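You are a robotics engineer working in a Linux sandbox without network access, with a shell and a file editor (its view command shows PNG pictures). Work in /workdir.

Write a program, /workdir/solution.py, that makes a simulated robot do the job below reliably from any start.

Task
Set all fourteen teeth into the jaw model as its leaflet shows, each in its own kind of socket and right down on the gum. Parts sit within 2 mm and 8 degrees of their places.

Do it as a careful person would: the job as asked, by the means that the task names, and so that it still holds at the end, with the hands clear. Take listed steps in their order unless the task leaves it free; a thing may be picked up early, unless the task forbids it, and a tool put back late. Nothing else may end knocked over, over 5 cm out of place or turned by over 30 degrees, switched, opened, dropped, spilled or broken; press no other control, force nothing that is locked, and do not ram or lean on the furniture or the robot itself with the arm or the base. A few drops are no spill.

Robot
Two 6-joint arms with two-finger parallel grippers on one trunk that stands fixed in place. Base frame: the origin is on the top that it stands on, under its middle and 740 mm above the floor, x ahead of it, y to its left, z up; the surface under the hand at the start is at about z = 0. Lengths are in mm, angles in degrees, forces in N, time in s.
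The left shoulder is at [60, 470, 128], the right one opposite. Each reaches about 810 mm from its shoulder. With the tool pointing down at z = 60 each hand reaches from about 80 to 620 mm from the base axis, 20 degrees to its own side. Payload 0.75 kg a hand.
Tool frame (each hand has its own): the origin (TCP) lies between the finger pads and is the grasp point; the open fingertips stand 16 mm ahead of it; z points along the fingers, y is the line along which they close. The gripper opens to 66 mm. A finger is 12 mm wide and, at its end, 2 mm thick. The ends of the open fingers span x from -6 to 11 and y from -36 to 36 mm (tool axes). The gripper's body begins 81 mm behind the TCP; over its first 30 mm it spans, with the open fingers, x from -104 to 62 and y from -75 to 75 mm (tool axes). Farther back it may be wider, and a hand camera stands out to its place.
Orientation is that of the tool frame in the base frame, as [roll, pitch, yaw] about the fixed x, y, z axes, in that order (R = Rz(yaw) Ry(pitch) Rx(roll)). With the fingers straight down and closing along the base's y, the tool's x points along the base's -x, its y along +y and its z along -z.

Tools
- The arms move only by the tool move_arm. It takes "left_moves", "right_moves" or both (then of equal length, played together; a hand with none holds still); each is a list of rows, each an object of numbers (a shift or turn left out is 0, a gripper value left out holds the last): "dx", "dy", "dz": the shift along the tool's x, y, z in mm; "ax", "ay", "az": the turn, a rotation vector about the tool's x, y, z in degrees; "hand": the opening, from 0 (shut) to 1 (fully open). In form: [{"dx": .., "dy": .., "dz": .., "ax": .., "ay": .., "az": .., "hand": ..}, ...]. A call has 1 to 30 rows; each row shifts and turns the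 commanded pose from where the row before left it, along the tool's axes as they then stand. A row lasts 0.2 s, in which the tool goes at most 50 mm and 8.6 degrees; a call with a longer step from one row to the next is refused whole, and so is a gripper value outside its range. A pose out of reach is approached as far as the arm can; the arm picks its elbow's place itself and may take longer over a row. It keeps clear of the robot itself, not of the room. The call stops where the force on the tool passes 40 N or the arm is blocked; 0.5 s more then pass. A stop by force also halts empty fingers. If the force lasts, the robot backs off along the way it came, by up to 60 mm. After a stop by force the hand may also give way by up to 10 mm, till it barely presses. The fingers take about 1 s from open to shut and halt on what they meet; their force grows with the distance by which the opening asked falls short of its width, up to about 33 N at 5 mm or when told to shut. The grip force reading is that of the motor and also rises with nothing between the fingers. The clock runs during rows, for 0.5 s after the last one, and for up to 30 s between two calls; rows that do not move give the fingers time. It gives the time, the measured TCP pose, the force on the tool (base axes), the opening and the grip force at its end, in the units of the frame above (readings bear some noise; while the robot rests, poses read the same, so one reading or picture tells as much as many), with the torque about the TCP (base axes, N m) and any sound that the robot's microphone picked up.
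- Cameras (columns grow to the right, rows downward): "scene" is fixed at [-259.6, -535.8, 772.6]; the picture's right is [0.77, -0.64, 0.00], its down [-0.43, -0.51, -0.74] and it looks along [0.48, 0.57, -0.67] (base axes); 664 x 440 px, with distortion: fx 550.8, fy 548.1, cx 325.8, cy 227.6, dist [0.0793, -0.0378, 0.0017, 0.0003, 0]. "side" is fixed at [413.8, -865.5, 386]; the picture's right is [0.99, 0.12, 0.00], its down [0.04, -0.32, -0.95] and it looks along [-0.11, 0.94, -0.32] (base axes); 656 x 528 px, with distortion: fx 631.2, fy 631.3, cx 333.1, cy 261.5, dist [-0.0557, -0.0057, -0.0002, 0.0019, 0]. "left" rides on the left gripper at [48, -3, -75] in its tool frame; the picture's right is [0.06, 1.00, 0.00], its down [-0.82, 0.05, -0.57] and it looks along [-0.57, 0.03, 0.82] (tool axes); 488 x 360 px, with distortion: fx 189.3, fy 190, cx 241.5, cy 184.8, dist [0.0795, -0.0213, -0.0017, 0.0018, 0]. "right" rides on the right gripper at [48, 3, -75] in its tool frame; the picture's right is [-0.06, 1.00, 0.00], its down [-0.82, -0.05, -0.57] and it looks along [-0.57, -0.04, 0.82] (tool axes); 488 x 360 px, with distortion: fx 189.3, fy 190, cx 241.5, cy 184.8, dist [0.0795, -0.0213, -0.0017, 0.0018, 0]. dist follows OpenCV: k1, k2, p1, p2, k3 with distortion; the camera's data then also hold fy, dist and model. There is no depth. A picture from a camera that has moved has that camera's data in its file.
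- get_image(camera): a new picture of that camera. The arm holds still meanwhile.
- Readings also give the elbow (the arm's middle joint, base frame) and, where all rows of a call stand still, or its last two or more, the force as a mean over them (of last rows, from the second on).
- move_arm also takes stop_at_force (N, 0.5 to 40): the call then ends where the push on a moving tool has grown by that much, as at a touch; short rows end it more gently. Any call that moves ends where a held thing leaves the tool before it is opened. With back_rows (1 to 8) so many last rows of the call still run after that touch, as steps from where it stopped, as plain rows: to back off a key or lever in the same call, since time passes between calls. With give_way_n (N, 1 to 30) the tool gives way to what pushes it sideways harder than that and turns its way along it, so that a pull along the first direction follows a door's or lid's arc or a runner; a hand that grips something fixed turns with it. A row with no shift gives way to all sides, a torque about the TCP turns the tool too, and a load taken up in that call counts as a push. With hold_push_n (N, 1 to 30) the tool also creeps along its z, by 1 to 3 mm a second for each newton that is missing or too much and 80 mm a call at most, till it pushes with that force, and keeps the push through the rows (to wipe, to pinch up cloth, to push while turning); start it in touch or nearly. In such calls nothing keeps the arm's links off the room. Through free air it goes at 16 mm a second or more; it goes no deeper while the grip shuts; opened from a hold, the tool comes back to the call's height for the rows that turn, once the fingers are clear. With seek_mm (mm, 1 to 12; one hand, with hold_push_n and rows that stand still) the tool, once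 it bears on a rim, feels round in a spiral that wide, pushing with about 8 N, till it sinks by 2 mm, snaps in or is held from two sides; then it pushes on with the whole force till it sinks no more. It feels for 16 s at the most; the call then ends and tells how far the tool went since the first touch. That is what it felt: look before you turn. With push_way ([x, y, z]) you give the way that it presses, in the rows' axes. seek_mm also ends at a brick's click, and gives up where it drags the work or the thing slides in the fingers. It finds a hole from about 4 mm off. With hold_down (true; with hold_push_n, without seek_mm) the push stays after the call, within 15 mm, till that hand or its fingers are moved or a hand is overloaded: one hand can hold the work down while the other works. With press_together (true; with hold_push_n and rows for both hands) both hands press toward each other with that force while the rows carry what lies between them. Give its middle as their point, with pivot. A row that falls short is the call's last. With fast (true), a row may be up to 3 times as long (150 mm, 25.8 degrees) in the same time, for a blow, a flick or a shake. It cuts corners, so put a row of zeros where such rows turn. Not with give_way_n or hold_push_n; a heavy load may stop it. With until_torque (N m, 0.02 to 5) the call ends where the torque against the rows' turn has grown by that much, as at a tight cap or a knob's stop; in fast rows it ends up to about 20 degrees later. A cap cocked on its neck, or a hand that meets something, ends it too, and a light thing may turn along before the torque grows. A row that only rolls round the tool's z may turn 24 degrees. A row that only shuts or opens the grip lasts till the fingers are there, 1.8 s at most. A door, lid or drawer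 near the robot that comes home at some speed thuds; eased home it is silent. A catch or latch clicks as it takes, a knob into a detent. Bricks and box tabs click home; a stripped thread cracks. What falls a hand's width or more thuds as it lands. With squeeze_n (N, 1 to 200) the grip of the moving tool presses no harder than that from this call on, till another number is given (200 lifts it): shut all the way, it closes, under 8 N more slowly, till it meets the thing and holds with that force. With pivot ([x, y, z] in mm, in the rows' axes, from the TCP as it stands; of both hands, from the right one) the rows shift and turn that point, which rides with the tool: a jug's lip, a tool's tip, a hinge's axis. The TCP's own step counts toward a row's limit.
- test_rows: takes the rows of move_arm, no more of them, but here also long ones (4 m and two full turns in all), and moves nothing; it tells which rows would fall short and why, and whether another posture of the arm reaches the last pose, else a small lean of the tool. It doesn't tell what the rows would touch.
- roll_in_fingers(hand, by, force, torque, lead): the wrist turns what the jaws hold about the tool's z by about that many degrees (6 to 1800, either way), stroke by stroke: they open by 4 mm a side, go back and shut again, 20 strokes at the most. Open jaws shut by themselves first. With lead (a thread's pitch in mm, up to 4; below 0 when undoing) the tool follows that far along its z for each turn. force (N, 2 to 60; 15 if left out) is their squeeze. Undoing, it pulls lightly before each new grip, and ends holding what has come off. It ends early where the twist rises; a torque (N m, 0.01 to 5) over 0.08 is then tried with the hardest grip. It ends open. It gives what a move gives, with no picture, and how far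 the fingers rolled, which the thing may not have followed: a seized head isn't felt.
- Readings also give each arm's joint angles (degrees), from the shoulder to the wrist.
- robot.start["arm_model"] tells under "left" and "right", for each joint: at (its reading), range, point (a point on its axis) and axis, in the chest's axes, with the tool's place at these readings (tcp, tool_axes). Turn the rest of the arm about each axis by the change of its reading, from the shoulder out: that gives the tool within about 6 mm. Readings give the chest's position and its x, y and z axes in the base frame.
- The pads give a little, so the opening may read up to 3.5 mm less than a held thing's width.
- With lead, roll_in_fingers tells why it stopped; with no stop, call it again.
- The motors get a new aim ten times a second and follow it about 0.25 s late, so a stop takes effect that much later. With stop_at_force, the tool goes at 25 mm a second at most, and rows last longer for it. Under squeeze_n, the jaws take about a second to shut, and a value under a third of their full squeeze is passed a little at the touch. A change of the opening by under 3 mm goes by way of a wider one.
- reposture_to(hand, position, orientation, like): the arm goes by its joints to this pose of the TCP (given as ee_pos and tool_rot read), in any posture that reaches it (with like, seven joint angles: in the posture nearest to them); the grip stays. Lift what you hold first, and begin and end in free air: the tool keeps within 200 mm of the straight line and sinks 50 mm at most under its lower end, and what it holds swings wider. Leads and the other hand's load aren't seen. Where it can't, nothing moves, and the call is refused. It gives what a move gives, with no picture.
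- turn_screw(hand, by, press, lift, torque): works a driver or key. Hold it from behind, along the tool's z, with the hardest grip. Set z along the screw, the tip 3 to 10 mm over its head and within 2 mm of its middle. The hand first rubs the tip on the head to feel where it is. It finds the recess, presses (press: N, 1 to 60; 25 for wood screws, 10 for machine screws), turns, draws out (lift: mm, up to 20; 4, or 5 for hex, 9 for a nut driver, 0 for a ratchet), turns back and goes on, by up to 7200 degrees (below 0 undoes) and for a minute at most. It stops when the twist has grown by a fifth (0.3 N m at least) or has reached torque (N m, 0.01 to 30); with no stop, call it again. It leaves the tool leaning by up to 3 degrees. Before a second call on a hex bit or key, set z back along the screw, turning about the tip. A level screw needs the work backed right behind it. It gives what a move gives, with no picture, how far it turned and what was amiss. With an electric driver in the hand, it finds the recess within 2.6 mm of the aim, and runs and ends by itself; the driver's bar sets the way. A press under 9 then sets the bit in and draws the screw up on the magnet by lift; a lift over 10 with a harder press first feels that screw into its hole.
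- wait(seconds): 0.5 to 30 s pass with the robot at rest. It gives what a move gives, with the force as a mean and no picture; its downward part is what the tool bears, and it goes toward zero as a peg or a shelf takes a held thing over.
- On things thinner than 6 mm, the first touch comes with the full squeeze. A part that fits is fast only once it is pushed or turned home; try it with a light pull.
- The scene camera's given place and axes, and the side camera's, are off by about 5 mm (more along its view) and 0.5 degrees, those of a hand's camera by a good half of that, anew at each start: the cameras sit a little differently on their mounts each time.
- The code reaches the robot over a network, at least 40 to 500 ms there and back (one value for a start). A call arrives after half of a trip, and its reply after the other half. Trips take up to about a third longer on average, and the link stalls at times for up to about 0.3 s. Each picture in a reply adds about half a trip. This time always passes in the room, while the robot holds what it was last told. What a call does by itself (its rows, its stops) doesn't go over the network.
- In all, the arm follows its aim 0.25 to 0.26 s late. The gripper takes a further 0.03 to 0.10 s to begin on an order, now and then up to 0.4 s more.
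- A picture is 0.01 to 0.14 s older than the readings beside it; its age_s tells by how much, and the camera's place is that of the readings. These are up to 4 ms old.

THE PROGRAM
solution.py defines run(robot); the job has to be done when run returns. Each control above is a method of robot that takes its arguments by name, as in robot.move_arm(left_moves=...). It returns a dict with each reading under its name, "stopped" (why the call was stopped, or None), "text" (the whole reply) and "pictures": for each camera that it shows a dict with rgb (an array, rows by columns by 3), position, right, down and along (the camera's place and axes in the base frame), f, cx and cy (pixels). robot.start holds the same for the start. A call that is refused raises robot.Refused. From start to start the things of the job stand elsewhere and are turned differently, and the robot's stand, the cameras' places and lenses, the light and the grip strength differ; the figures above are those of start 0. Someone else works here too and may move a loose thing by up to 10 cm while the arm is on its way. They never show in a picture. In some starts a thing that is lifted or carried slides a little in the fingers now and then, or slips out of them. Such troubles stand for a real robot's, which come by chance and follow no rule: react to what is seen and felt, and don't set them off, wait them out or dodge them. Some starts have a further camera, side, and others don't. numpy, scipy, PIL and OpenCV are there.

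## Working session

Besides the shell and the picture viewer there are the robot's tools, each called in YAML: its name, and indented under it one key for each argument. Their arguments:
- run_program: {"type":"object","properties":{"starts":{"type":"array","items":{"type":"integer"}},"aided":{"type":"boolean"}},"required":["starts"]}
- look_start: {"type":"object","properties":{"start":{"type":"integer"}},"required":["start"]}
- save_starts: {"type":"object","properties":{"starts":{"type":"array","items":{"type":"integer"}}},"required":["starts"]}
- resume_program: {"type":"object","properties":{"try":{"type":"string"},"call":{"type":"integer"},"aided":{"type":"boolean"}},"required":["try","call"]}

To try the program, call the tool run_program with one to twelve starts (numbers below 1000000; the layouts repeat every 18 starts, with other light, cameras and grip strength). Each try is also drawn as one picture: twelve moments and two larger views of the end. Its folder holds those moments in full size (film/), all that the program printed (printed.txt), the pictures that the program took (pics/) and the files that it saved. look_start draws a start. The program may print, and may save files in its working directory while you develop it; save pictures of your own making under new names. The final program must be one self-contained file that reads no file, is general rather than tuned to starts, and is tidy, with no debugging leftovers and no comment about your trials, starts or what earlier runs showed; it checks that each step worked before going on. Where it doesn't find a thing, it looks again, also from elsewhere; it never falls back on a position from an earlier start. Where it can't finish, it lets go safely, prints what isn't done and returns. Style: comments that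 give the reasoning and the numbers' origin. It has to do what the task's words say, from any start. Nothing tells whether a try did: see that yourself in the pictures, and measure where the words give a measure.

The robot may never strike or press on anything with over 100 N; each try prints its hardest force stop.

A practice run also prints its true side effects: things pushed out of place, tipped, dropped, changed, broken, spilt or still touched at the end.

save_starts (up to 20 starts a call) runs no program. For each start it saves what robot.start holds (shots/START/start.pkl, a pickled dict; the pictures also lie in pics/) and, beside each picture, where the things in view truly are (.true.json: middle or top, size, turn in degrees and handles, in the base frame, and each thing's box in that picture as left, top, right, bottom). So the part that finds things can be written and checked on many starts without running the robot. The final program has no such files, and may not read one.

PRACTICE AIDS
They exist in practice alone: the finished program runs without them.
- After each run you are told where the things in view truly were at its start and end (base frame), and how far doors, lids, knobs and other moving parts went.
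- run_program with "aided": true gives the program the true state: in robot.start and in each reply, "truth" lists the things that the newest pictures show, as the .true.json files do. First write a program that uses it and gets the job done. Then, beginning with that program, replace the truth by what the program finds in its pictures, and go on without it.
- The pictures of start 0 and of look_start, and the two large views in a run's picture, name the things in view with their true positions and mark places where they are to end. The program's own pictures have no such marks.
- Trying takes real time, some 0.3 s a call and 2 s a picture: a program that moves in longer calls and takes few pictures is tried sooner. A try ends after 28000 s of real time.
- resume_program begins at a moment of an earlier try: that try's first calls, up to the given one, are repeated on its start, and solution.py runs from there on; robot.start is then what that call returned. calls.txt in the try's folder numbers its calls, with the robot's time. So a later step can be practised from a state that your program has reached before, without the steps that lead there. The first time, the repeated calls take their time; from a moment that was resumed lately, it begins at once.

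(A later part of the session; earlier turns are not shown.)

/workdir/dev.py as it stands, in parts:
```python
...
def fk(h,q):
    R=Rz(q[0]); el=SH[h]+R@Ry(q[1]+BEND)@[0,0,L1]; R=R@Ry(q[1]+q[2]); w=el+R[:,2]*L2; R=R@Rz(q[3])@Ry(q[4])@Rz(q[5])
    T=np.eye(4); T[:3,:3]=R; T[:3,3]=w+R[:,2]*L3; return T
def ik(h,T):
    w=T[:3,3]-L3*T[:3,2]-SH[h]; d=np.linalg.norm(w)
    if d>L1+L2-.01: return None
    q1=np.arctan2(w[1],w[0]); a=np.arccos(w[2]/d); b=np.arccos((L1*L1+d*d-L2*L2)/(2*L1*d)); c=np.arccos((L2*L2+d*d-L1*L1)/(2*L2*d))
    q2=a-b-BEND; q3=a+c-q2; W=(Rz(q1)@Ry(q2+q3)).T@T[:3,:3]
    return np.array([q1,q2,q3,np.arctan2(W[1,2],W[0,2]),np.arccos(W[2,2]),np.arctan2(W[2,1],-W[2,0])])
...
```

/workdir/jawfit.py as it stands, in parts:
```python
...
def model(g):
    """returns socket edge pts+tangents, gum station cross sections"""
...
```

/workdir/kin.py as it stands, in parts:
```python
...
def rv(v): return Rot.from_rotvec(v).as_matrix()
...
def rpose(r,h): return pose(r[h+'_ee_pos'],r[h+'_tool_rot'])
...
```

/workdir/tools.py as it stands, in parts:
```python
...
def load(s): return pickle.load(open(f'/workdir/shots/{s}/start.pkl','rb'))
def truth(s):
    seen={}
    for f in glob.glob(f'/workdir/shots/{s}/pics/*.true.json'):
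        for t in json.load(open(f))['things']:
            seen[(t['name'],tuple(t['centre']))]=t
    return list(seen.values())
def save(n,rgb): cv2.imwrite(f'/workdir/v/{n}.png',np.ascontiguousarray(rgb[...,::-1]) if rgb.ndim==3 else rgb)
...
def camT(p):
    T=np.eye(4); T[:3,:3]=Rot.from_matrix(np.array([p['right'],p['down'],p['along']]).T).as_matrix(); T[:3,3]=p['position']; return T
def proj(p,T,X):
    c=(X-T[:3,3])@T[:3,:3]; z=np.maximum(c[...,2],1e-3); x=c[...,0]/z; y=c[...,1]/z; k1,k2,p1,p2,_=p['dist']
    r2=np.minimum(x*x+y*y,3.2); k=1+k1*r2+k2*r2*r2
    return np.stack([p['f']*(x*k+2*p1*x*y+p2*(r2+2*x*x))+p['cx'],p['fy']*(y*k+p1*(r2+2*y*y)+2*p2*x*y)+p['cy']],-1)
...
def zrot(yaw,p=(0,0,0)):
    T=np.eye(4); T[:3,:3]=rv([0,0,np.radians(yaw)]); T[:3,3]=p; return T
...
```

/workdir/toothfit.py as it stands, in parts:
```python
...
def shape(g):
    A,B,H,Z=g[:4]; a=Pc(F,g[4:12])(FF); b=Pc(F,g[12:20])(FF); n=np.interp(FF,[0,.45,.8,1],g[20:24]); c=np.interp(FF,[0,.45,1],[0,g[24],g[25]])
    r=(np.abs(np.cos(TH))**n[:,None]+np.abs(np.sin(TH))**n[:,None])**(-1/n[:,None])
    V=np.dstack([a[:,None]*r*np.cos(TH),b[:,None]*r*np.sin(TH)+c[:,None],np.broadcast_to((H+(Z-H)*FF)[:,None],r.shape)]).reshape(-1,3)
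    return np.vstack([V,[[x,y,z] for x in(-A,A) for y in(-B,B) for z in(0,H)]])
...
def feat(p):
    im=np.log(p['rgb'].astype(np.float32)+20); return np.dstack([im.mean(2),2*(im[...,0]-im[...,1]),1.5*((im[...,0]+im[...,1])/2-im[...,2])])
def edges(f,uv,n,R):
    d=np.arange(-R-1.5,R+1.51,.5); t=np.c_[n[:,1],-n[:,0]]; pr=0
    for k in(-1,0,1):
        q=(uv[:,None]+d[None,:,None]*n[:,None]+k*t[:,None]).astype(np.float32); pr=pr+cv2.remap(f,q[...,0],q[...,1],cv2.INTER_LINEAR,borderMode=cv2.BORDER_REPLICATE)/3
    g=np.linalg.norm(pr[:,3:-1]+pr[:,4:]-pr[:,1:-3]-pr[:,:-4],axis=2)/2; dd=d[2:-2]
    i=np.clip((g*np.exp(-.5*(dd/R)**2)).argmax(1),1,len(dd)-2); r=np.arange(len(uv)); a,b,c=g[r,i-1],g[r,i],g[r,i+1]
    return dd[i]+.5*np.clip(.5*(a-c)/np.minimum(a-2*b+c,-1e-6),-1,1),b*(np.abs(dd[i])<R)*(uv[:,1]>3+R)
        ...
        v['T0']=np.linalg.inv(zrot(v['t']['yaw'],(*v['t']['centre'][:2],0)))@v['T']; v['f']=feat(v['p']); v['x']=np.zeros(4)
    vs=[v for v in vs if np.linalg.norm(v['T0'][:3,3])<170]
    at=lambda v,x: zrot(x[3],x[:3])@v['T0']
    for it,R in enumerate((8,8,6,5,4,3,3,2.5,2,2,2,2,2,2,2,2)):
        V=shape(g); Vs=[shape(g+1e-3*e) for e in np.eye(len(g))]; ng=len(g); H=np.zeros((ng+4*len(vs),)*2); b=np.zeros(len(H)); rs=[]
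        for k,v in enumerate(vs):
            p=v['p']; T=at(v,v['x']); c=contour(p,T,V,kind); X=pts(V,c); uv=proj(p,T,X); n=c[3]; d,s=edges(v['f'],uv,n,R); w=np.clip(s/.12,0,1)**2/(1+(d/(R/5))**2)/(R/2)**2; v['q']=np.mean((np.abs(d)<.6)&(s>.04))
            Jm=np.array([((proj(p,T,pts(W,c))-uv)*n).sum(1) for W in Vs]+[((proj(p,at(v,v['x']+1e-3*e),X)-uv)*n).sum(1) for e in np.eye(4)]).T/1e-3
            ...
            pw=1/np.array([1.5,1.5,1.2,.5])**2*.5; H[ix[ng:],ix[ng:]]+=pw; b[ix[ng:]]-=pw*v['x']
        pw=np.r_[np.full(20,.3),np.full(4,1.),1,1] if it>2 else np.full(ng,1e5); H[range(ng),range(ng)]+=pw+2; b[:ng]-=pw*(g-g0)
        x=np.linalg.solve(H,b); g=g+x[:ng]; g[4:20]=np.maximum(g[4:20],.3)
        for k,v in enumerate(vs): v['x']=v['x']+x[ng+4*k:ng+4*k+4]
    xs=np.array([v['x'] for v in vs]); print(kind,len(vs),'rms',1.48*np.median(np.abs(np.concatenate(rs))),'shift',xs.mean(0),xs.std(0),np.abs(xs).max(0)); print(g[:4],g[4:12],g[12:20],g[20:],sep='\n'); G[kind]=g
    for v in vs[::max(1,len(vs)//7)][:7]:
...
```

```bash
cd /workdir; cat cal1.py | head -50; cat > /tmp/sc.py <<'E'
import sys; sys.path.insert(0,'/workdir')
from tools import *
import dev
from scipy.optimize import least_squares
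out={**pickle.load(open('calb.pkl','rb')),**pickle.load(open('cal.pkl','rb'))}
def corr(h,x,mount,q):
    D=np.eye(4); D[:3,:3]=rv(np.radians(x[9:12])); D[:3,3]=x[6:9]
    return dev.fk(h,q+np.radians(x[:6]))@mount@D
SIG=np.array([1.2,.5,.5,3,3,3,3,3,3,.35,.35,.35])
for s,(st,Jw,V) in out.items():
    M={h:np.linalg.inv(rpose(st,h))@camT(st['pictures'][h]) for h in dev.SH}; V=[v for v in V if v.get('good')]
    for v in V: v['q']=dev.ik(v['h'],camT(v['p'])@np.linalg.inv(M[v['h']]))
    def f(x):
        r=[x[:12]/SIG,x[12:24]/SIG,x[24:27]/10]; W=Jw@zrot(x[26],(x[24],x[25],0))
        for v in V:
            T=v['T'].copy(); T[:3,3]=(T[:3,3]-[0,0,37])*(1+x[27]/100)+[0,0,37]
            A=corr(v['h'],x[:12] if v['h']=='left' else x[12:24],M[v['h']],v['q']); B=W@T
            r.append(np.r_[(A[:3,3]-B[:3,3])/.7,np.degrees(Rot.from_matrix(A[:3,:3]@B[:3,:3].T).as_rotvec())/.2])
        return np.concatenate(r)
    r=least_squares(f,np.zeros(28)); print(s,r.x[27].round(2),np.sqrt(np.linalg.inv(r.jac.T@r.jac)[27,27]).round(2))
# spacing of things
for s in range(18):
    tr=truth(s); T=[t for t in tr if t['name'].endswith('tooth')]; P=np.array([t['centre'][:2] for t in T]); d=np.linalg.norm(P[:,None]-P,axis=2)+1e3*np.eye(len(P))
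    o=[]
    for b in tr:
        if 'rack' in b['name'] or 'jaw' in b['name']:
            q=np.abs((P-b['centre'][:2])@rv([0,0,np.radians(b['yaw'])])[:2,:2])-np.array(b['size'][:2])/2; o.append((b['name'][:8],b['centre'][:2],b['yaw'],round(np.linalg.norm(np.maximum(q,0),axis=1).min())))
    print(s,len(T),round(d.min()),sorted(o))
E
python3 /tmp/sc.py
```

```text
from jawfit import *
import dev
g=np.load('g.npy'); mod=model(g)
def coarse(p,T,mod):
    """shift/turn search of the gum top on a rectified pinkness map"""
    im=p['rgb'].astype(np.float32); pk=np.clip(((im[...,0]-im[...,1])/(im[...,0]+im[...,1]+20)-.05)/.08,0,1)
    X=mod[2][:222]; ins=np.vstack([X[:111,0]*f+X[111:,0]*(1-f) for f in(.05,.95)]); N=mod[3][:222,:3]; out=X[:,4]+N*9
    best=None
    for yaw in(-6,-3,0,3,6):
      for dx in range(-30,31,3):
        for dy in range(-30,31,3):
            T2=zrot(yaw,(dx,dy,0))@T
            def val(P):
                uv=proj(p,T2,P).astype(np.float32); return cv2.remap(pk,uv[None,:,0],uv[None,:,1],cv2.INTER_LINEAR).mean()
            s=val(ins)-.7*val(out)
            if best is None or s>best[0]: best=(s,T2)
    return best[1]
out={}
for s in(2,3,17):
    L=pickle.load(open(f'runs/006_start{s}/log.pkl','rb')); j=[t for t in L[0]['r']['truth'] if t['name'].startswith('jaw')][0]
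    Jw=zrot(j['yaw'],(*j['centre'][:2],0)); V=[]
    for e in L:
        if e['kind']=='pic' and e['tag']=='jaw':
            p=e['p']; T,me=track(p,coarse(p,np.linalg.inv(Jw)@camT(p),mod),mod,(14,14,10,8,5,3,3,3)); r=resid(p,T,mod,me)
            V.append(dict(p=p,T=T,h=e['c'],r=e['r'],n=(np.abs(r)<.6).sum(),frac=(np.abs(r)<.6).mean(),cmd=e['cmd'][e['c']]))
    print(s,[(v['n'].item(),round(v['frac'].item(),2)) for v in V]); out[s]=(L[0]['r'],Jw,V)
good=[v for s in out for v in out[s][2] if v['frac']>.8 and v['n']>150]
g,Ts,_=bundle([v['p'] for v in good],[v['T'] for v in good],g,4)
for v,T in zip(good,Ts): v['T']=T; v['good']=True
for a in unpack(g): print(a)
np.save('g2.npy',g); pickle.dump(out,open('cal.pkl','wb'))
10 3.54 0.28
5 3.36 0.28
12 3.04 0.28
1 3.61 0.28
2 3.09 0.15
3 3.24 0.15
17 3.13 0.18
0 14 52 [('jaw mode', [352.0, -56.0], -2.0, 36), ('tooth ra', [310.0, 160.0], -90.0, 38)]
1 14 48 [('jaw mode', [298.0, 34.0], -91.0, 42), ('tooth ra', [310.0, -190.0], -90.0, 34)]
2 14 56 [('jaw mode', [303.0, 10.0], -90.0, 26)]
3 14 56 [('jaw mode', [303.0, 10.0], -90.0, 13), ('tooth ra', [310.0, -190.0], -90.0, 36)]
4 14 57 [('jaw mode', [304.0, -8.0], -92.0, 39), ('tooth ra', [310.0, -190.0], -90.0, 27)]
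5 14 45 [('jaw mode', [303.0, 10.0], -90.0, 31)]
6 14 55 [('jaw mode', [321.0, 10.0], -91.0, 28), ('tooth ra', [310.0, -190.0], -90.0, 18)]
7 14 50 [('jaw mode', [303.0, 110.0], -90.0, 40), ('tooth ra', [310.0, -90.0], -90.0, 35)]
8 14 55 [('jaw mode', [310.0, 24.0], -89.0, 50), ('tooth ra', [321.0, -194.0], -67.0, 9)]
9 14 46 [('jaw mode', [303.0, 22.0], -90.0, 40), ('tooth ra', [310.0, -190.0], -90.0, 39)]
10 14 50 [('jaw mode', [305.0, 17.0], -96.0, 60), ('tooth ra', [310.0, 210.0], -90.0, 38)]
11 14 58 [('jaw mode', [273.0, 4.0], -88.0, 43), ('tooth ra', [310.0, 210.0], -90.0, 40)]
12 14 54 [('jaw mode', [266.0, 31.0], -89.0, 38)]
13 14 47 [('jaw mode', [304.0, 5.0], -87.0, 50), ('tooth ra', [310.0, -190.0], -90.0, 28)]
14 14 53 [('jaw mode', [170.0, 60.0], -80.0, 44), ('tooth ra', [310.0, -140.0], -90.0, 22)]
15 14 58 [('jaw mode', [303.0, 10.0], -90.0, 41), ('tooth ra', [310.0, -190.0], -90.0, 19)]
16 14 33 [('jaw mode', [291.0, -4.0], 172.0, 48), ('tooth ra', [310.0, -190.0], -90.0, 26)]
17 14 54 [('jaw mode', [261.0, -7.0], -91.0, 36)]
```

```bash
cd /workdir; python3 - <<'E'
import re
s=open('toothfit.py').read()
s=s.replace("im=np.log(p['rgb'].astype(np.float32)+20); return","im=p['rgb'].astype(np.float32)/130; return")
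s=s.replace("x=np.linalg.solve(H,b); g=g+x[:ng]","""zz=F*28
        for o in(4,12):
            for i in range(1,7):
                r=np.zeros(ng); h0,h1=zz[i]-zz[i-1],zz[i+1]-zz[i]; r[o+i-1]=1/h0; r[o+i]=-1/h0-1/h1; r[o+i+1]=1/h1; cur=r@g; w=3000 if cur>.03 else 25
                H[:ng,:ng]+=w*np.outer(r,r); b[:ng]-=w*r*cur
        for i in(24,25): H[i,i]+=1e6
        for i in range(20,23):
            r=np.zeros(ng); r[i]=1; r[i+1]=-1; H[:ng,:ng]+=60*np.outer(r,r); b[:ng]-=60*r*(r@g)
        x=np.linalg.solve(H,b); g=g+x[:ng]""")
s=s.replace("vs=[v for v in vs if np.linalg.norm(v['T0'][:3,3])<170]","vs=[v for v in vs if np.linalg.norm(v['T0'][:3,3])<170 and proj(v['p'],v['T0'],np.zeros(3))[1]>18]")
s=s.replace("w=np.clip(s/.12,0,1)**2/(1+(d/(R/5))**2)/(R/2)**2;","w=np.clip(s/.12,0,1)**2/(1+(d/(R/5))**2)/(R/2)**2*(1 if it<9 or v['q']>.72 else .01);")
s=s.replace("G.pkl","G2.pkl").replace("(8,8,6,5,4,3,3,2.5,2,2,2,2,2,2,2,2)","(12,12,8,8,6,5,4,3,3,2.5,2,2,2,2,2,2,2,2,2,2,2,2)").replace("if it>2 else","if it>4 else")
s=s.replace("print(g[:4]","print(np.sort([v['q'] for v in vs])); print(g[:4]")
open('toothfit2.py','w').write(s)
E
python3 toothfit2.py; python3 - <<'E'
import numpy as np
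np.set_printoptions(precision=2,suppress=True,linewidth=200)
g=np.load('/workdir/g2.npy'); S=g[:21].reshape(7,3).copy(); S[:,:2]*=1.032; print(S,g[21:29]*1.032,g[29:37]*1.032,g[37:45]*1.032,g[45:]*1.032,37-(37-g[46])*1.032,sep='\n')
E
```

```text
incisor 21 rms 0.1795391023159027 shift [-0.21  0.55 -0.78  0.05] [1.78 3.33 0.77 0.11] [3.55 6.69 2.57 0.33]
[0.77 0.82 0.85 0.86 0.9  0.92 0.93 0.94 0.94 0.96 0.96 0.97 0.97 0.98 0.98 0.99 0.99 0.99 1.   1.   1.  ]
[ 3.61  5.71 16.15 43.3 ]
[6.01 6.89 7.23 7.63 7.93 8.17 8.16 7.6 ]
[7.82 8.49 8.47 8.17 5.93 3.96 2.52 1.24]
[ 2.92  2.92  2.9   2.9  -0.   -0.  ]
canine 13 rms 0.21435934364795683 shift [ 1.4  -1.76 -1.19 -0.07] [1.95 3.12 0.7  0.17] [5.06 6.9  2.17 0.48]
[0.87 0.92 0.93 0.95 0.96 0.97 0.98 0.98 0.99 0.99 1.   1.   1.  ]
[ 5.07  7.02 17.06 46.98]
[8.07 8.82 9.25 9.68 9.39 6.51 4.   1.63]
[ 9.77 10.41 10.41  9.47  7.23  4.8   3.01  1.47]
[ 2.33  2.33  2.31  2.31 -0.   -0.  ]
premolar 38 rms 0.234331014752388 shift [ 1.18 -1.21 -0.83  0.02] [2.72 2.57 0.98 0.12] [7.13 6.31 2.59 0.36]
[0.09 0.2  0.2  0.78 0.79 0.8  0.83 0.84 0.89 0.89 0.89 0.89 0.9  0.9  0.91 0.92 0.92 0.93 0.94 0.94 0.95 0.95 0.95 0.95 0.95 0.95 0.95 0.95 0.95 0.96 0.96 0.97 0.98 0.98 0.98 0.98 0.98 1.  ]
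[ 5.66  8.16 17.68 39.98]
[ 8.92  9.58  9.84 10.11 10.05  9.1   5.71  1.68]
[11.09 11.52 11.55 11.72 11.43 10.01  8.07  6.7 ]
[2.36 2.37 2.38 2.36 0.   0.  ]
molar 35 rms 0.2619417852163315 shift [ 0.97 -0.79 -0.58  0.07] [3.12 2.44 0.82 0.16] [6.35 4.67 1.92 0.37]
[0.12 0.2  0.32 0.74 0.76 0.77 0.78 0.79 0.79 0.81 0.82 0.84 0.85 0.86 0.86 0.86 0.88 0.88 0.88 0.88 0.88 0.89 0.89 0.89 0.9  0.9  0.9  0.93 0.94 0.95 0.96 0.97 0.98 0.99 0.99]
[10.76  7.71 14.77 37.76]
[12.79 14.21 15.14 15.15 15.36 14.85 12.86 10.48]
[11.64 13.29 14.59 14.68 14.6  13.7  11.76  9.48]
[3.16 3.17 3.23 3.46 0.   0.  ]
[[  8.84 -65.02  10.71]
 [ 25.46 -58.81  29.69]
 [ 40.72 -46.86  45.44]
 [ 53.83 -29.99  58.11]
 [ 63.68 -10.51  67.99]
 [ 71.61  15.11  77.54]
 [ 75.85  46.69  92.3 ]]
[ 7.37 11.44 10.43 14.09 11.44 16.5  21.51 15.49]
[13.98 14.71 15.51 16.75 18.01 19.15 19.16 18.58]
[13.74 14.44 15.3  16.47 17.76 18.85 18.82 19.9 ]
[20.61 17.44  1.85  2.05]
16.257581891988007
```

View /workdir/v/a.png

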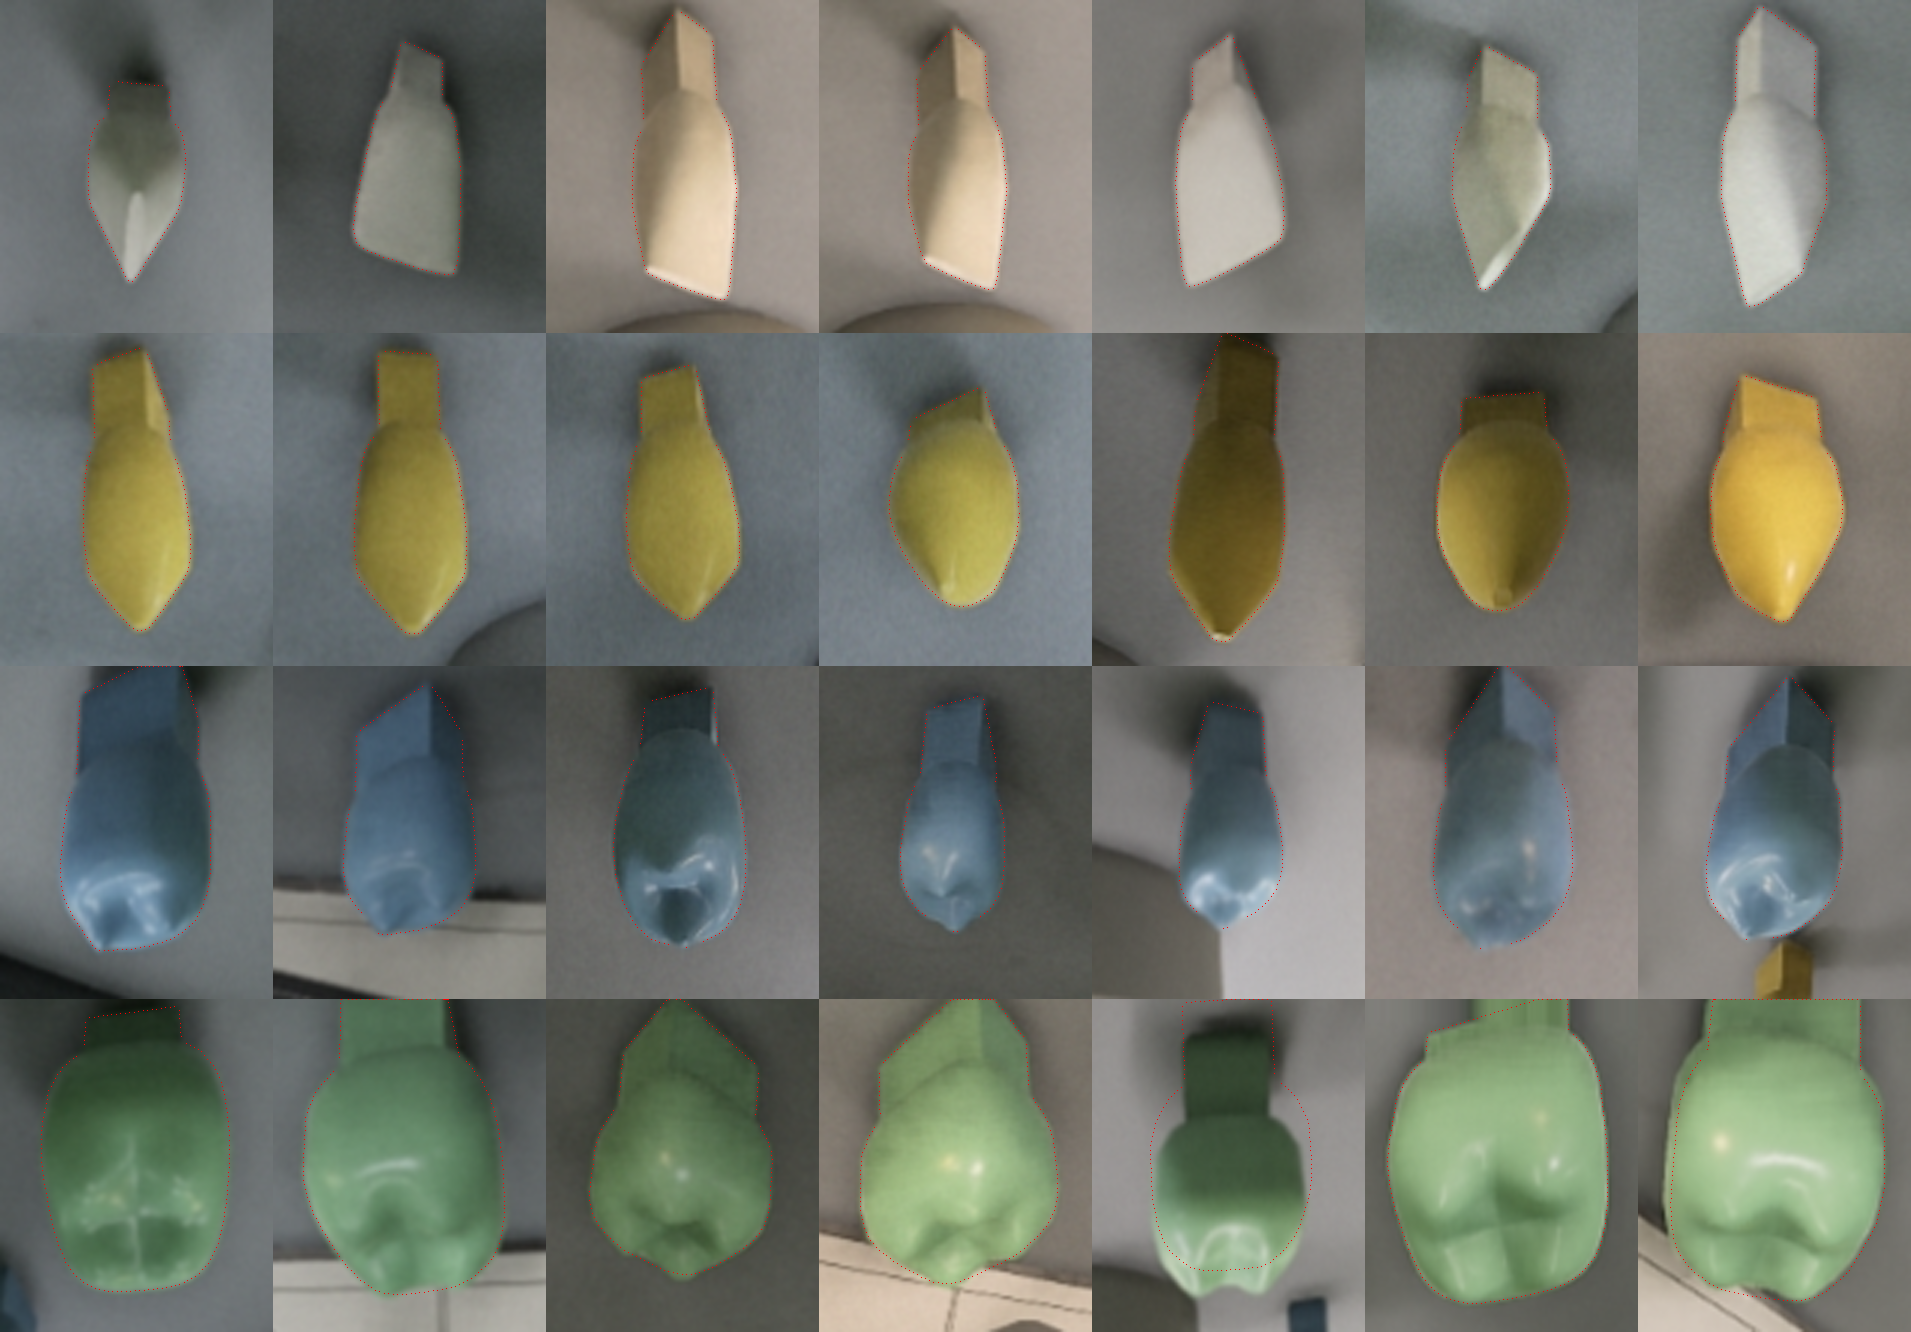

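```bash
mkdir -p /workdir/src; cd /workdir/src; cat > a_head.py <<'E'
"""Set the fourteen teeth into the jaw model, in the order of its leaflet.

The readings of the arms are millimetres and degrees off, so everything that
has to fit is measured with the hand cameras, by laying the outlines of known
shapes (jaw, teeth, fingers) over the edges in a picture.

Lengths are in mm and angles in degrees. A pose is a 4 x 4 matrix; unless
said otherwise it is given in the base frame, whose z = 0 is the table.
"""
import itertools

import cv2
import numpy as np
from scipy.interpolate import CubicSpline, PchipInterpolator
from scipy.optimize import least_squares
from scipy.spatial.transform import Rotation


class Trouble(Exception):
    """A step did not work; the caller looks again and tries anew."""


# ---------------------------------------------------------------- geometry

def pose(shift=(0, 0, 0), turn=(0, 0, 0)):
    """The pose with this origin, turned by this rotation vector."""
    result = np.eye(4)
    result[:3, :3] = cv2.Rodrigues(np.radians(np.array(turn, float)))[0]
    result[:3, 3] = shift
    return result


def on_table(x, y, yaw=0, z=0):
    return pose((x, y, z), (0, 0, yaw))


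def inverse(frame):
    result = np.eye(4)
    result[:3, :3] = frame[:3, :3].T
    result[:3, 3] = -frame[:3, 3] @ frame[:3, :3]
    return result


def carry(frame, points):
    """Points given in a frame's own axes, as seen from outside."""
    return np.asarray(points, float) @ frame[:3, :3].T + frame[:3, 3]


def shifted(frame, by):
    return pose(by) @ frame


def offset(start, end):
    """Shift and rotation vector from one pose to another, in the first one's axes."""
    step = inverse(start) @ end
    return np.r_[step[:3, 3], np.degrees(cv2.Rodrigues(step[:3, :3])[0].ravel())]


def unit(vectors):
    return vectors / (np.linalg.norm(vectors, axis=-1, keepdims=True) + 1e-12)


def grid(*axes):
    """All combinations of the given coordinates, one point to a row."""
    return np.stack(np.meshgrid(*axes, indexing="ij"), -1).reshape(-1, len(axes)).astype(float)


def tool_pose(place, yaw=0, tilt=0, roll=0):
    """Fingers down, then turned about the vertical, the tool's y and its x.

    A positive tilt raises the camera's side of the hand."""
    return (pose(place, (0, 0, yaw)) @ pose(turn=(0, 180 + tilt, 0))
            @ pose(turn=(roll, 0, 0)))


# -------------------------------------------------------------- kinematics

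# Link lengths and joint ranges are those of the robot's arm model. The ranges
# are narrowed: near a stretched elbow or a straight wrist a small step of the
# tool is a large one of the joints, and their friction spoils it.
SHOULDER = {"left": np.array([60, 470, 128.0]), "right": np.array([60, -470, 128.0])}
UPPER_ARM, FOREARM, WRIST_TO_TCP = np.hypot(300, 60), 300.0, 199.7
ELBOW_BEND = np.degrees(np.arctan2(60, 300))
JOINT_LOW = np.array([-150, -95, 36, -110, 18, -168])
JOINT_HIGH = np.array([150, 66, 165, 110, 120, 168])


def about_z(angle):
    c, s = np.cos(np.radians(angle)), np.sin(np.radians(angle))
    return np.array([[c, -s, 0], [s, c, 0], [0, 0, 1]])


def about_y(angle):
    c, s = np.cos(np.radians(angle)), np.sin(np.radians(angle))
    return np.array([[c, 0, s], [0, 1, 0], [-s, 0, c]])


def elbow_at(side, joints):
    return SHOULDER[side] + UPPER_ARM * about_z(joints[0]) @ about_y(joints[1] + ELBOW_BEND)[:, 2]


def forward(side, joints):
    """The tool's pose at these six joint angles."""
    forearm = about_z(joints[0]) @ about_y(joints[1] + joints[2])
    tool = np.eye(4)
    tool[:3, :3] = forearm @ about_z(joints[3]) @ about_y(joints[4]) @ about_z(joints[5])
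    tool[:3, 3] = elbow_at(side, joints) + FOREARM * forearm[:, 2] + WRIST_TO_TCP * tool[:3, 2]
    return tool


def solve_joints(side, tool):
    """The elbow-up joint angles for a tool pose; a stretched arm if it is too far."""
    wrist = tool[:3, 3] - WRIST_TO_TCP * tool[:3, 2] - SHOULDER[side]
    span = np.linalg.norm(wrist)
    squares = UPPER_ARM ** 2 - FOREARM ** 2
    cosines = [wrist[2] / span, (span ** 2 + squares) / (2 * UPPER_ARM * span),
               (span ** 2 - squares) / (2 * FOREARM * span)]
    slope, at_shoulder, at_wrist = np.degrees(np.arccos(np.clip(cosines, -1, 1)))
    waist = np.degrees(np.arctan2(wrist[1], wrist[0]))
    shoulder = slope - at_shoulder - ELBOW_BEND
    hand = (about_z(waist) @ about_y(slope + at_wrist)).T @ tool[:3, :3]
    hand_angles = np.degrees([np.arctan2(hand[1, 2], hand[0, 2]),
                              np.arccos(np.clip(hand[2, 2], -1, 1)),
                              np.arctan2(hand[2, 1], -hand[2, 0])])
    return np.r_[waist, shoulder, slope + at_wrist - shoulder, hand_angles]


def in_range(joints):
    return bool(np.all(joints >= JOINT_LOW) and np.all(joints <= JOINT_HIGH))


E
cat > b_picture.py <<'E'
# ---------------------------------------------------------------- pictures

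def stated_camera(data):
    axes = np.array([data["right"], data["down"], data["along"]]).T
    camera = pose(data["position"])
    camera[:3, :3] = Rotation.from_matrix(axes).as_matrix()
    return camera


class Picture:
    """An image, its camera's pose and a mask of the pixels that nothing hides."""

    def __init__(self, data, camera):
        self.rgb = data["rgb"].astype(np.float32)
        self.camera = camera
        self.focal = np.array([data["f"], data["fy"]])
        self.centre = np.array([data["cx"], data["cy"]])
        self.distortion = np.array(data["dist"], float)
        self.unmask()

    def unmask(self):
        self.clear = np.zeros(self.rgb.shape[:2], np.uint8)
        self.clear[3:-3, 3:-3] = 1

    def project(self, points):
        """Pixels of points in the base frame (OpenCV's lens model)."""
        local = (points - self.camera[:3, 3]) @ self.camera[:3, :3]
        depth = np.maximum(local[..., 2], 1.0)
        x, y = local[..., 0] / depth, local[..., 1] / depth
        k1, k2, p1, p2 = self.distortion[:4]
        # The polynomial folds back outside the picture, so it is held there.
        r2 = np.minimum(x * x + y * y, 3.0)
        radial = 1 + k1 * r2 + k2 * r2 * r2
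        xc, yc = np.clip(x, -2, 2), np.clip(y, -2, 2)
        bent = np.stack([x * radial + 2 * p1 * xc * yc + p2 * (r2 + 2 * xc * xc),
                         y * radial + 2 * p2 * xc * yc + p1 * (r2 + 2 * yc * yc)], -1)
        return bent * self.focal + self.centre

    def at_height(self, pixels, height):
        """Where the rays of these pixels meet a level plane."""
        matrix = np.eye(3)
        matrix[[0, 1], [0, 1]], matrix[:2, 2] = self.focal, self.centre
        flat = cv2.undistortPoints(np.array(pixels, float).reshape(-1, 1, 2),
                                   matrix, self.distortion)[:, 0]
        rays = np.c_[flat, np.ones(len(flat))] @ self.camera[:3, :3].T
        eye = self.camera[:3, 3]
        return eye + rays * ((height - eye[2]) / np.minimum(rays[:, 2:], -1e-3))

    def shows(self, pixels):
        column = np.clip(pixels[..., 0].round(), 0, self.clear.shape[1] - 1).astype(int)
        row = np.clip(pixels[..., 1].round(), 0, self.clear.shape[0] - 1).astype(int)
        return self.clear[row, column] > 0

    def hide(self, points, margin=3):
        """Mask out the convex thing with these corner points."""
        pixels = np.clip(self.project(points), -3000, 3000).round().astype(np.int32)
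        hull = cv2.convexHull(pixels)
        cv2.fillConvexPoly(self.clear, hull, 0)
        cv2.polylines(self.clear, [hull], True, 0, 2 * margin + 1)


def sample(image, pixels):
    """Interpolated values at a two-dimensional array of pixels."""
    pixels = pixels.astype(np.float32)
    return cv2.remap(image, pixels[..., 0], pixels[..., 1], cv2.INTER_LINEAR,
                     borderMode=cv2.BORDER_REPLICATE)


def normals_along(picture, frame, points, tangents, outward):
    """Unit normals, in the picture, of edges that run along the tangents."""
    pixels = picture.project(carry(frame, points))
    along = picture.project(carry(frame, points + 0.1 * tangents)) - pixels
    out = picture.project(carry(frame, points + 0.1 * outward)) - pixels
    normals = unit(along[:, ::-1] * [1, -1])
    return normals * np.sign(np.sum(normals * out, 1, keepdims=True))


def find_edges(picture, pixels, normals, contrast, reach):
    """How far along each normal the best edge lies, and how strong it is.

    contrast turns colour steps (points x places x RGB) into strengths."""
    steps = np.arange(-reach - 1.5, reach + 1.51, 0.5)
    line = pixels[:, None] + steps[:, None] * normals[:, None]
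    aside = (normals[:, ::-1] * [1, -1])[:, None]
    profile = sum(sample(picture.rgb, line + k * aside) for k in (-1, 0, 1)) / 3
    strength = contrast((profile[:, 3:-1] + profile[:, 4:]
                         - profile[:, 1:-3] - profile[:, :-4]) / 2)
    steps = steps[2:-2]
    # Of two like edges the nearer one is taken; a parabola gives the fraction.
    best = np.argmax(strength * np.exp(-0.5 * (steps / reach) ** 2), 1).clip(1, len(steps) - 2)
    rows = np.arange(len(pixels))
    before, peak, after = (strength[rows, best + k] for k in (-1, 0, 1))
    fraction = 0.5 * (before - after) / np.minimum(before - 2 * peak + after, -1e-6)
    return steps[best] + 0.5 * fraction.clip(-1, 1), np.maximum(peak, 0)


class Fit:
    """The pose of a shape whose outline has been laid over a picture's edges.

    spread is how far the guess may be off (one sigma): along and about the
    axes of the pivot frame. reaches are the search widths in pixels, round by
    round. share tells which part of the outline ended on an edge, count how
    many points that is, and doubt the spread that is left."""

    PIXEL_NOISE = 0.5    # twice the scatter of one point, as neighbours err alike

    def __init__(self, picture, shape, guess, spread, reaches, pivot=None):
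        pivot = pose(guess[:3, 3]) if pivot is None else pivot
        local = inverse(pivot) @ guess
        prior = np.diag(1 / np.square(np.array(spread, float)))
        change, information = np.zeros(6), prior
        self.pose, self.share, self.count = guess, 0.0, 0
        for reach in reaches:
            points, normals, contrast = shape.outline(picture, self.pose)
            if len(points) < 8:
                break
            pixels = picture.project(carry(self.pose, points))
            found, strength = find_edges(picture, pixels, normals, contrast, reach)

            def gap(trial):
                moved = carry(pivot @ pose(trial[:3], trial[3:]) @ local, points)
                return found - np.sum((picture.project(moved) - pixels) * normals, 1)

            slopes = np.array([found - gap(change + 0.01 * e) for e in np.eye(6)]).T / 0.01
            trust = np.clip(strength / shape.CLEAR_EDGE, 0, 1) ** 2
            noise = max(self.PIXEL_NOISE, reach / 4)
            rest = found
            for _ in range(3):      # reweighted least squares with Cauchy weights
                weights = trust / (noise ** 2 + rest ** 2)
                information = slopes.T @ (slopes * weights[:, None]) + prior
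                change = change + np.linalg.solve(
                    information, slopes.T @ (weights * rest) - prior @ change)
                rest = gap(change)
            self.pose = pivot @ pose(change[:3], change[3:]) @ local
            hits = np.clip(2 * strength / shape.CLEAR_EDGE, 0, 1) * np.exp(-0.5 * (rest / 0.8) ** 2)
            self.share, self.count = hits.mean(), hits.sum()
        self.change = change
        self.doubt = np.sqrt(np.diag(np.linalg.inv(information)))


E
cat > c_shapes.py <<'E'
# ------------------------------------------------------------------ shapes
# All measures below were taken from close pictures of the parts themselves.

class Fingers:
    """The two finger wedges in the tool frame, at one opening."""

    CLEAR_EDGE = 20
    TIP = 16.0          # the fingertips stand this far ahead of the TCP
    MIDDLE = 2.5        # and their middle this far toward the camera
    # One finger, y counted from its gripping face: the edges that the camera
    # sees (far inner edge, end, near outer edge) and the knuckle behind them.
    EDGES = np.array([[[-1.5, 0.1, 16], [-18.1, 4.7, -30]],
                      [[8.4, 0.1, 16], [-1.5, 0.1, 16]],
                      [[8.4, 1.8, 16], [13.6, 13.2, -10]]])
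    WEDGE = np.array([[-1.5, 0, 16], [8.4, 0, 16], [8.4, 2, 16], [13.6, 13.2, -10],
                      [-18, 4.7, -30], [21, 29, -45], [-27, 5, -55], [27, 5, -55]])
    KNUCKLE = np.array([[32, 4, -50], [32, 25, -50], [32, 60, -50], [-27, 5, -55],
                        [10, 60, -75], [10, 5, -75]])

    def __init__(self, opening):
        self.opening = opening

    def both(self, points):
        one = points + [0, self.opening / 2, 0]
        return one, one * [1, -1, 1]

    def outline(self, picture, tool):
        parts = [np.linspace(0.08, 0.9, 14), [0.3, 0.5, 0.7], np.linspace(0.1, 0.9, 14)]
        points = np.vstack([a + np.outer(f, b - a) for (a, b), f in zip(self.EDGES, parts)])
        tangents = np.vstack([[b - a] * len(f) for (a, b), f in zip(self.EDGES, parts)])
        outward = points - [2.5, 6, -5]
        mirror = np.array([1, -1, 1])
        points = np.vstack(self.both(points))
        normals = normals_along(picture, tool, points, unit(np.vstack([tangents, tangents * mirror])),
                                unit(np.vstack([outward, outward * mirror])))
        return points, normals, lambda step: step.mean(2)      # black on anything

    def hide_in(self, picture, tool):
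        for part in self.both(self.WEDGE) + self.both(self.KNUCKLE):
            picture.hide(carry(tool, part))


class ToothShape:
    """A kind of tooth: origin under the root, z up, x along the row of teeth.

    The root is a box. The crown is a stack of rounded rectangles
    (superellipses), and a half turn about z leaves the tooth as it was."""

    CLEAR_EDGE = 14
    KNOTS = [0, 0.12, 0.28, 0.45, 0.62, 0.78, 0.9, 1]     # parts of the crown's height

    def __init__(self, name, root, height, along, across, squareness, grip_height):
        self.name, self.root, self.height = name, np.array(root), height
        self.half_width = np.array([max(along), max(across)])
        self.grip_height = grip_height
        levels = np.interp(np.arange(15) / 2, np.arange(8), self.KNOTS)
        angles = np.radians(np.arange(4.5, 360, 9))
        ring = np.c_[np.cos(angles), np.sin(angles)]
        ring /= np.sum(np.abs(ring) ** squareness, 1, keepdims=True) ** (1 / squareness)
        widths = PchipInterpolator(self.KNOTS, np.c_[along, across])(levels)
        self.crown = np.vstack([np.c_[ring * w, np.full(len(ring), z)] for w, z in
                                zip(widths, root[2] + levels * (height - root[2]))])
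        self.box = grid([-root[0], root[0]], [-root[1], root[1]], [0, root[2]])
        self.points = np.vstack([self.crown, self.box])
        self.middle = np.array([0, 0, 0.6 * height])

    def outline(self, picture, frame):
        """The hulls of crown and root, each without what the other one covers."""
        hulls = []
        for points in (self.crown, self.box):
            pixels = picture.project(carry(frame, points)).clip(-500, 1000)
            order = cv2.convexHull(pixels.astype(np.float32), returnPoints=False)[:, 0]
            sides = np.roll(pixels[order], -1, 0) - pixels[order]
            hulls.append((points[order], pixels[order], sides, unit(sides[:, ::-1] * [1, -1])))
        all_points, all_normals = [], []
        for (points, pixels, sides, normals), other in zip(hulls, hulls[::-1]):
            ends = np.r_[0, np.cumsum(np.linalg.norm(sides, axis=1))]
            places = np.interp(np.arange(0.7, ends[-1], 1.5), ends, np.arange(len(ends)))
            side, part = places.astype(int), (places % 1)[:, None]
            spots = pixels[side] + part * sides[side]
            outside = np.sum((spots[:, None] - other[1]) * other[3], 2).max(1) > 1.2
            keep = outside & picture.shows(spots)
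            all_points.append((points[side] + part * (np.roll(points, -1, 0) - points)[side])[keep])
            all_normals.append(normals[side][keep])
        return np.vstack(all_points), np.vstack(all_normals), self.contrast

    @staticmethod
    def contrast(step):
        """Any change of colour counts, hue more than brightness: shadows have no hue."""
        mixed = step @ np.array([[1 / 3, 2, 0.75], [1 / 3, -2, 0.75], [1 / 3, 0, -1.5]], np.float32)
        return np.linalg.norm(mixed, axis=-1)


# root: half sizes and height; along, across: half widths of the crown at KNOTS;
# grip_height: the crown's belly, where its sides are parallel.
MOLAR = ToothShape("molar", (10.75, 7.7, 15.5), 37.8,
                   (12.8, 14.2, 15.1, 15.2, 15.3, 14.9, 12.9, 10.5),
                   (11.6, 13.3, 14.6, 14.7, 14.6, 13.7, 11.8, 9.5), 3.2, 26)
PREMOLAR = ToothShape("premolar", (5.65, 8.15, 17.0), 40.0,
                      (8.7, 9.5, 9.85, 10.1, 10.05, 9.1, 5.7, 1.7),
                      (10.9, 11.5, 11.6, 11.7, 11.4, 10.0, 8.1, 6.7), 2.37, 26)
CANINE = ToothShape("canine", (5.05, 7.0, 17.0), 47.0,
                    (8.1, 8.8, 9.25, 9.7, 9.4, 6.5, 4.0, 1.6),
                    (9.8, 10.4, 10.4, 9.5, 7.2, 4.8, 3.0, 1.5), 2.32, 25)
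INCISOR = ToothShape("incisor", (3.6, 5.7, 16.2), 43.3,
                     (6.0, 6.9, 7.25, 7.6, 7.9, 8.15, 8.15, 7.6),
                     (7.8, 8.5, 8.5, 8.15, 5.9, 4.0, 2.5, 1.25), 2.9, 25)
KINDS = (MOLAR, PREMOLAR, CANINE, INCISOR)      # the leaflet's steps 2 to 5


class JawShape:
    """The jaw model: origin on the table under its middle, y toward the molars."""

    CLEAR_EDGE = 20
    TOP, PLATE = 37.0, 16.3     # heights of the gum and of the black plate under it
    # The sockets of one side from front to back, as the leaflet fills them:
    # kind, x, y and the direction of the row there.
    SOCKETS = ((INCISOR, 8.84, -65.02, 10.7), (INCISOR, 25.46, -58.81, 29.7),
               (CANINE, 40.72, -46.86, 45.4), (PREMOLAR, 53.83, -29.99, 58.1),
               (PREMOLAR, 63.68, -10.51, 68.0), (MOLAR, 71.61, 15.11, 77.5),
               (MOLAR, 75.85, 46.69, 92.3))
    # At each socket and at the gum's end: the way from the front, and the
    # gum's half width toward the tongue and toward the cheek.
    WAY = (9.0, 27.9, 48.5, 71.2, 94.4, 121.3, 153.3, 173.9)
    INNER = (13.98, 14.71, 15.51, 16.75, 18.01, 19.15, 19.16, 18.58)
    OUTER = (13.74, 14.44, 15.30, 16.47, 17.76, 18.85, 18.82, 19.90)
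    END, FILLET, FLARE = 20.6, 2.6, 1.95

    def __init__(self):
        self.sockets = [(kind, on_table(side * x, y, side * yaw, self.TOP))
                        for kind, x, y, yaw in self.SOCKETS for side in (1, -1)]
        # Rims: three points on each side of a socket, half-way down its chamfer.
        rims = []
        for kind, socket in self.sockets:
            for axis, sign, part in itertools.product((0, 1), (1, -1), (-0.5, 0, 0.5)):
                out, along = sign * np.eye(3)[axis], np.eye(3)[1 - axis]
                point = (out + part * along) * (kind.root + 0.1) - [0, 0, 0.5]
                rims.append([carry(socket, point), socket[:3, :3] @ along, socket[:3, :3] @ out])
        self.rims = np.array(rims)
        # Walls: cuts across the gum, from its rounded top edge down to the plate.
        last = self.sockets[-2][1]
        row = np.array([s[1:3] for s in self.SOCKETS] + [carry(last, (self.END, 0, 0))[:2]])
        way = np.r_[-np.array(self.WAY[::-1]), self.WAY]
        curve = CubicSpline(way, np.c_[np.vstack([row[::-1] * [-1, 1], row]), 0 * way])
        stations = np.linspace(-170, 170, 111)
        self.ridge, tangents = curve(stations) + [0, 0, self.TOP], unit(curve(stations, 1))
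        bend = np.radians([90, 67, 45, 22, 0])
        wider = np.r_[self.FILLET * (np.cos(bend) - 1), self.FLARE]
        lower = np.outer(np.r_[self.FILLET * (1 - np.sin(bend)), self.TOP - self.PLATE], [0, 0, 1])
        cuts, axes = [], []
        for sign, widths in ((-1, self.INNER), (1, self.OUTER)):
            half = CubicSpline(way, widths[::-1] + widths)(stations)
            for centre, along, width in zip(self.ridge, tangents, half):
                out = sign * np.array([along[1], -along[0], 0])
                cuts.append(centre + np.outer(width + wider, out) - lower)
                axes.append([along, out])
        for mirror, across in itertools.product(([1, 1, 1], [-1, 1, 1]), np.linspace(-12, 12, 7)):
            corner = carry(last, (self.END, across, 0))
            cuts.append((corner - lower * (np.arange(6) == 5)[:, None]) * mirror)
            axes.append([last[:3, 1] * mirror, last[:3, 0] * mirror])
        self.cuts, self.cut_axes = np.array(cuts), np.array(axes)

    def outline(self, picture, frame):
        """The gum's silhouette (pink against the rest) and the sockets' dark rims."""
        tangents, outward = self.cut_axes[:, 0], self.cut_axes[:, 1]
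        normals = normals_along(picture, frame, self.cuts[:, 2], tangents, outward)
        outermost = np.sum(picture.project(carry(frame, self.cuts)) * normals[:, None], 2).argmax(1)
        points = np.vstack([self.cuts[np.arange(len(self.cuts)), outermost], self.rims[:, 0]])
        normals = normals_along(picture, frame, points, np.vstack([tangents, self.rims[:, 1]]),
                                np.vstack([outward, self.rims[:, 2]]))
        colours = np.array([[-1, 1, 0]] * len(self.cuts) + [[0.6, 0, 0]] * len(self.rims))
        keep = picture.shows(picture.project(carry(frame, points)))
        return points[keep], normals[keep], lambda step: np.sum(step * colours[keep, None], 2)


JAW = JawShape()


E
cd /workdir; cat > t1.py <<'E'
exec(''.join(open(f'/workdir/src/{n}.py').read() for n in('a_head','b_picture','c_shapes')))
import pickle,time,tools
from tools import save
np.set_printoptions(precision=2,suppress=True,linewidth=200)
def rp(r,h):
    T=pose(r[h+'_ee_pos']); T[:3,:3]=Rotation.from_euler('xyz',r[h+'_tool_rot'],degrees=True).as_matrix(); return T
ims=[]
for s in (2,3,17):
    L=pickle.load(open(f'runs/006_start{s}/log.pkl','rb'))
    for h in('left','right'):
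        es=[e for e in L if e['kind']=='pic' and e['tag']=='fingers' and e['c']==h]
        for e in es[4:5]+es[:2]:
            tool=rp(e['r'],h); p=Picture(e['p'],stated_camera(e['p'])); F=Fingers(e['r'][h+'_width'])
            t=time.time(); f=Fit(p,F,tool,(4,4,4,.35,.35,.35),(20,20,12,8,4,2,2),pivot=p.camera)
            print(s,h,F.opening,(inverse(f.pose)@p.camera)[:3,3],f.share,f.doubt,round(time.time()-t,3))
            if s==2:
                F.hide_in(p,f.pose); im=e['p']['rgb'].copy(); im[...,0]=np.where(p.clear,im[...,0],im[...,0]//2+80); ims.append(im)
save('a',tools.grid(ims,3))
E
python3 t1.py
```

```text
2 left 66.0 [ 50.28  -6.43 -79.98] 0.9601077213258916 [0.4  0.37 0.19 0.22 0.22 0.08] 0.009
2 left 40.1 [ 50.39  -6.41 -80.37] 0.9926142886066043 [0.4  0.4  0.3  0.24 0.23 0.11] 0.008
2 left 25.8 [ 49.92  -6.31 -79.13] 0.9896374157819704 [0.44 0.43 0.47 0.25 0.26 0.14] 0.008
2 right 66.0 [ 49.13   3.09 -74.93] 0.9721250395592154 [0.38 0.35 0.17 0.22 0.21 0.07] 0.008
2 right 40.1 [ 49.46   3.3  -75.32] 0.945007135945773 [0.4  0.39 0.29 0.24 0.23 0.1 ] 0.008
2 right 25.8 [ 49.09   3.13 -74.52] 0.9454791632826097 [0.43 0.42 0.44 0.25 0.26 0.14] 0.008
3 left 66.1 [ 48.78  -1.51 -71.02] 0.9628542481859911 [0.38 0.34 0.16 0.21 0.21 0.07] 0.008
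3 left 39.9 [ 48.45  -1.48 -70.81] 0.975113811822113 [0.4  0.38 0.26 0.24 0.23 0.1 ] 0.008
3 left 25.9 [ 48.47  -1.46 -70.83] 0.9934442824444312 [0.43 0.4  0.39 0.24 0.25 0.14] 0.008
3 right 66.1 [ 44.92   0.33 -75.1 ] 0.9847100623481139 [0.36 0.34 0.16 0.21 0.2  0.07] 0.008
3 right 39.9 [ 44.78   0.44 -74.9 ] 0.9538957233026486 [0.37 0.38 0.27 0.23 0.22 0.1 ] 0.008
3 right 25.9 [ 44.66   0.41 -74.91] 0.9401308550403552 [0.4  0.41 0.43 0.25 0.24 0.13] 0.009
17 left 66.0 [ 45.66  -3.14 -73.67] 0.9430313412448122 [0.37 0.36 0.16 0.22 0.21 0.07] 0.009
17 left 40.0 [ 45.76  -3.15 -73.89] 0.9916486127909315 [0.37 0.38 0.26 0.23 0.22 0.1 ] 0.008
17 left 26.0 [ 45.84  -3.07 -74.15] 0.9902023202129849 [0.4  0.4  0.4  0.24 0.24 0.13] 0.008
17 right 66.0 [ 48.     1.23 -78.64] 0.9390645991302763 [0.39 0.36 0.18 0.22 0.22 0.08] 0.008
17 right 40.0 [ 48.08   1.31 -78.78] 0.8685754463348521 [0.41 0.41 0.32 0.25 0.24 0.12] 0.008
17 right 26.0 [ 48.15   1.35 -79.2 ] 0.8825934771735972 [0.44 0.45 0.47 0.27 0.27 0.15] 0.008
```

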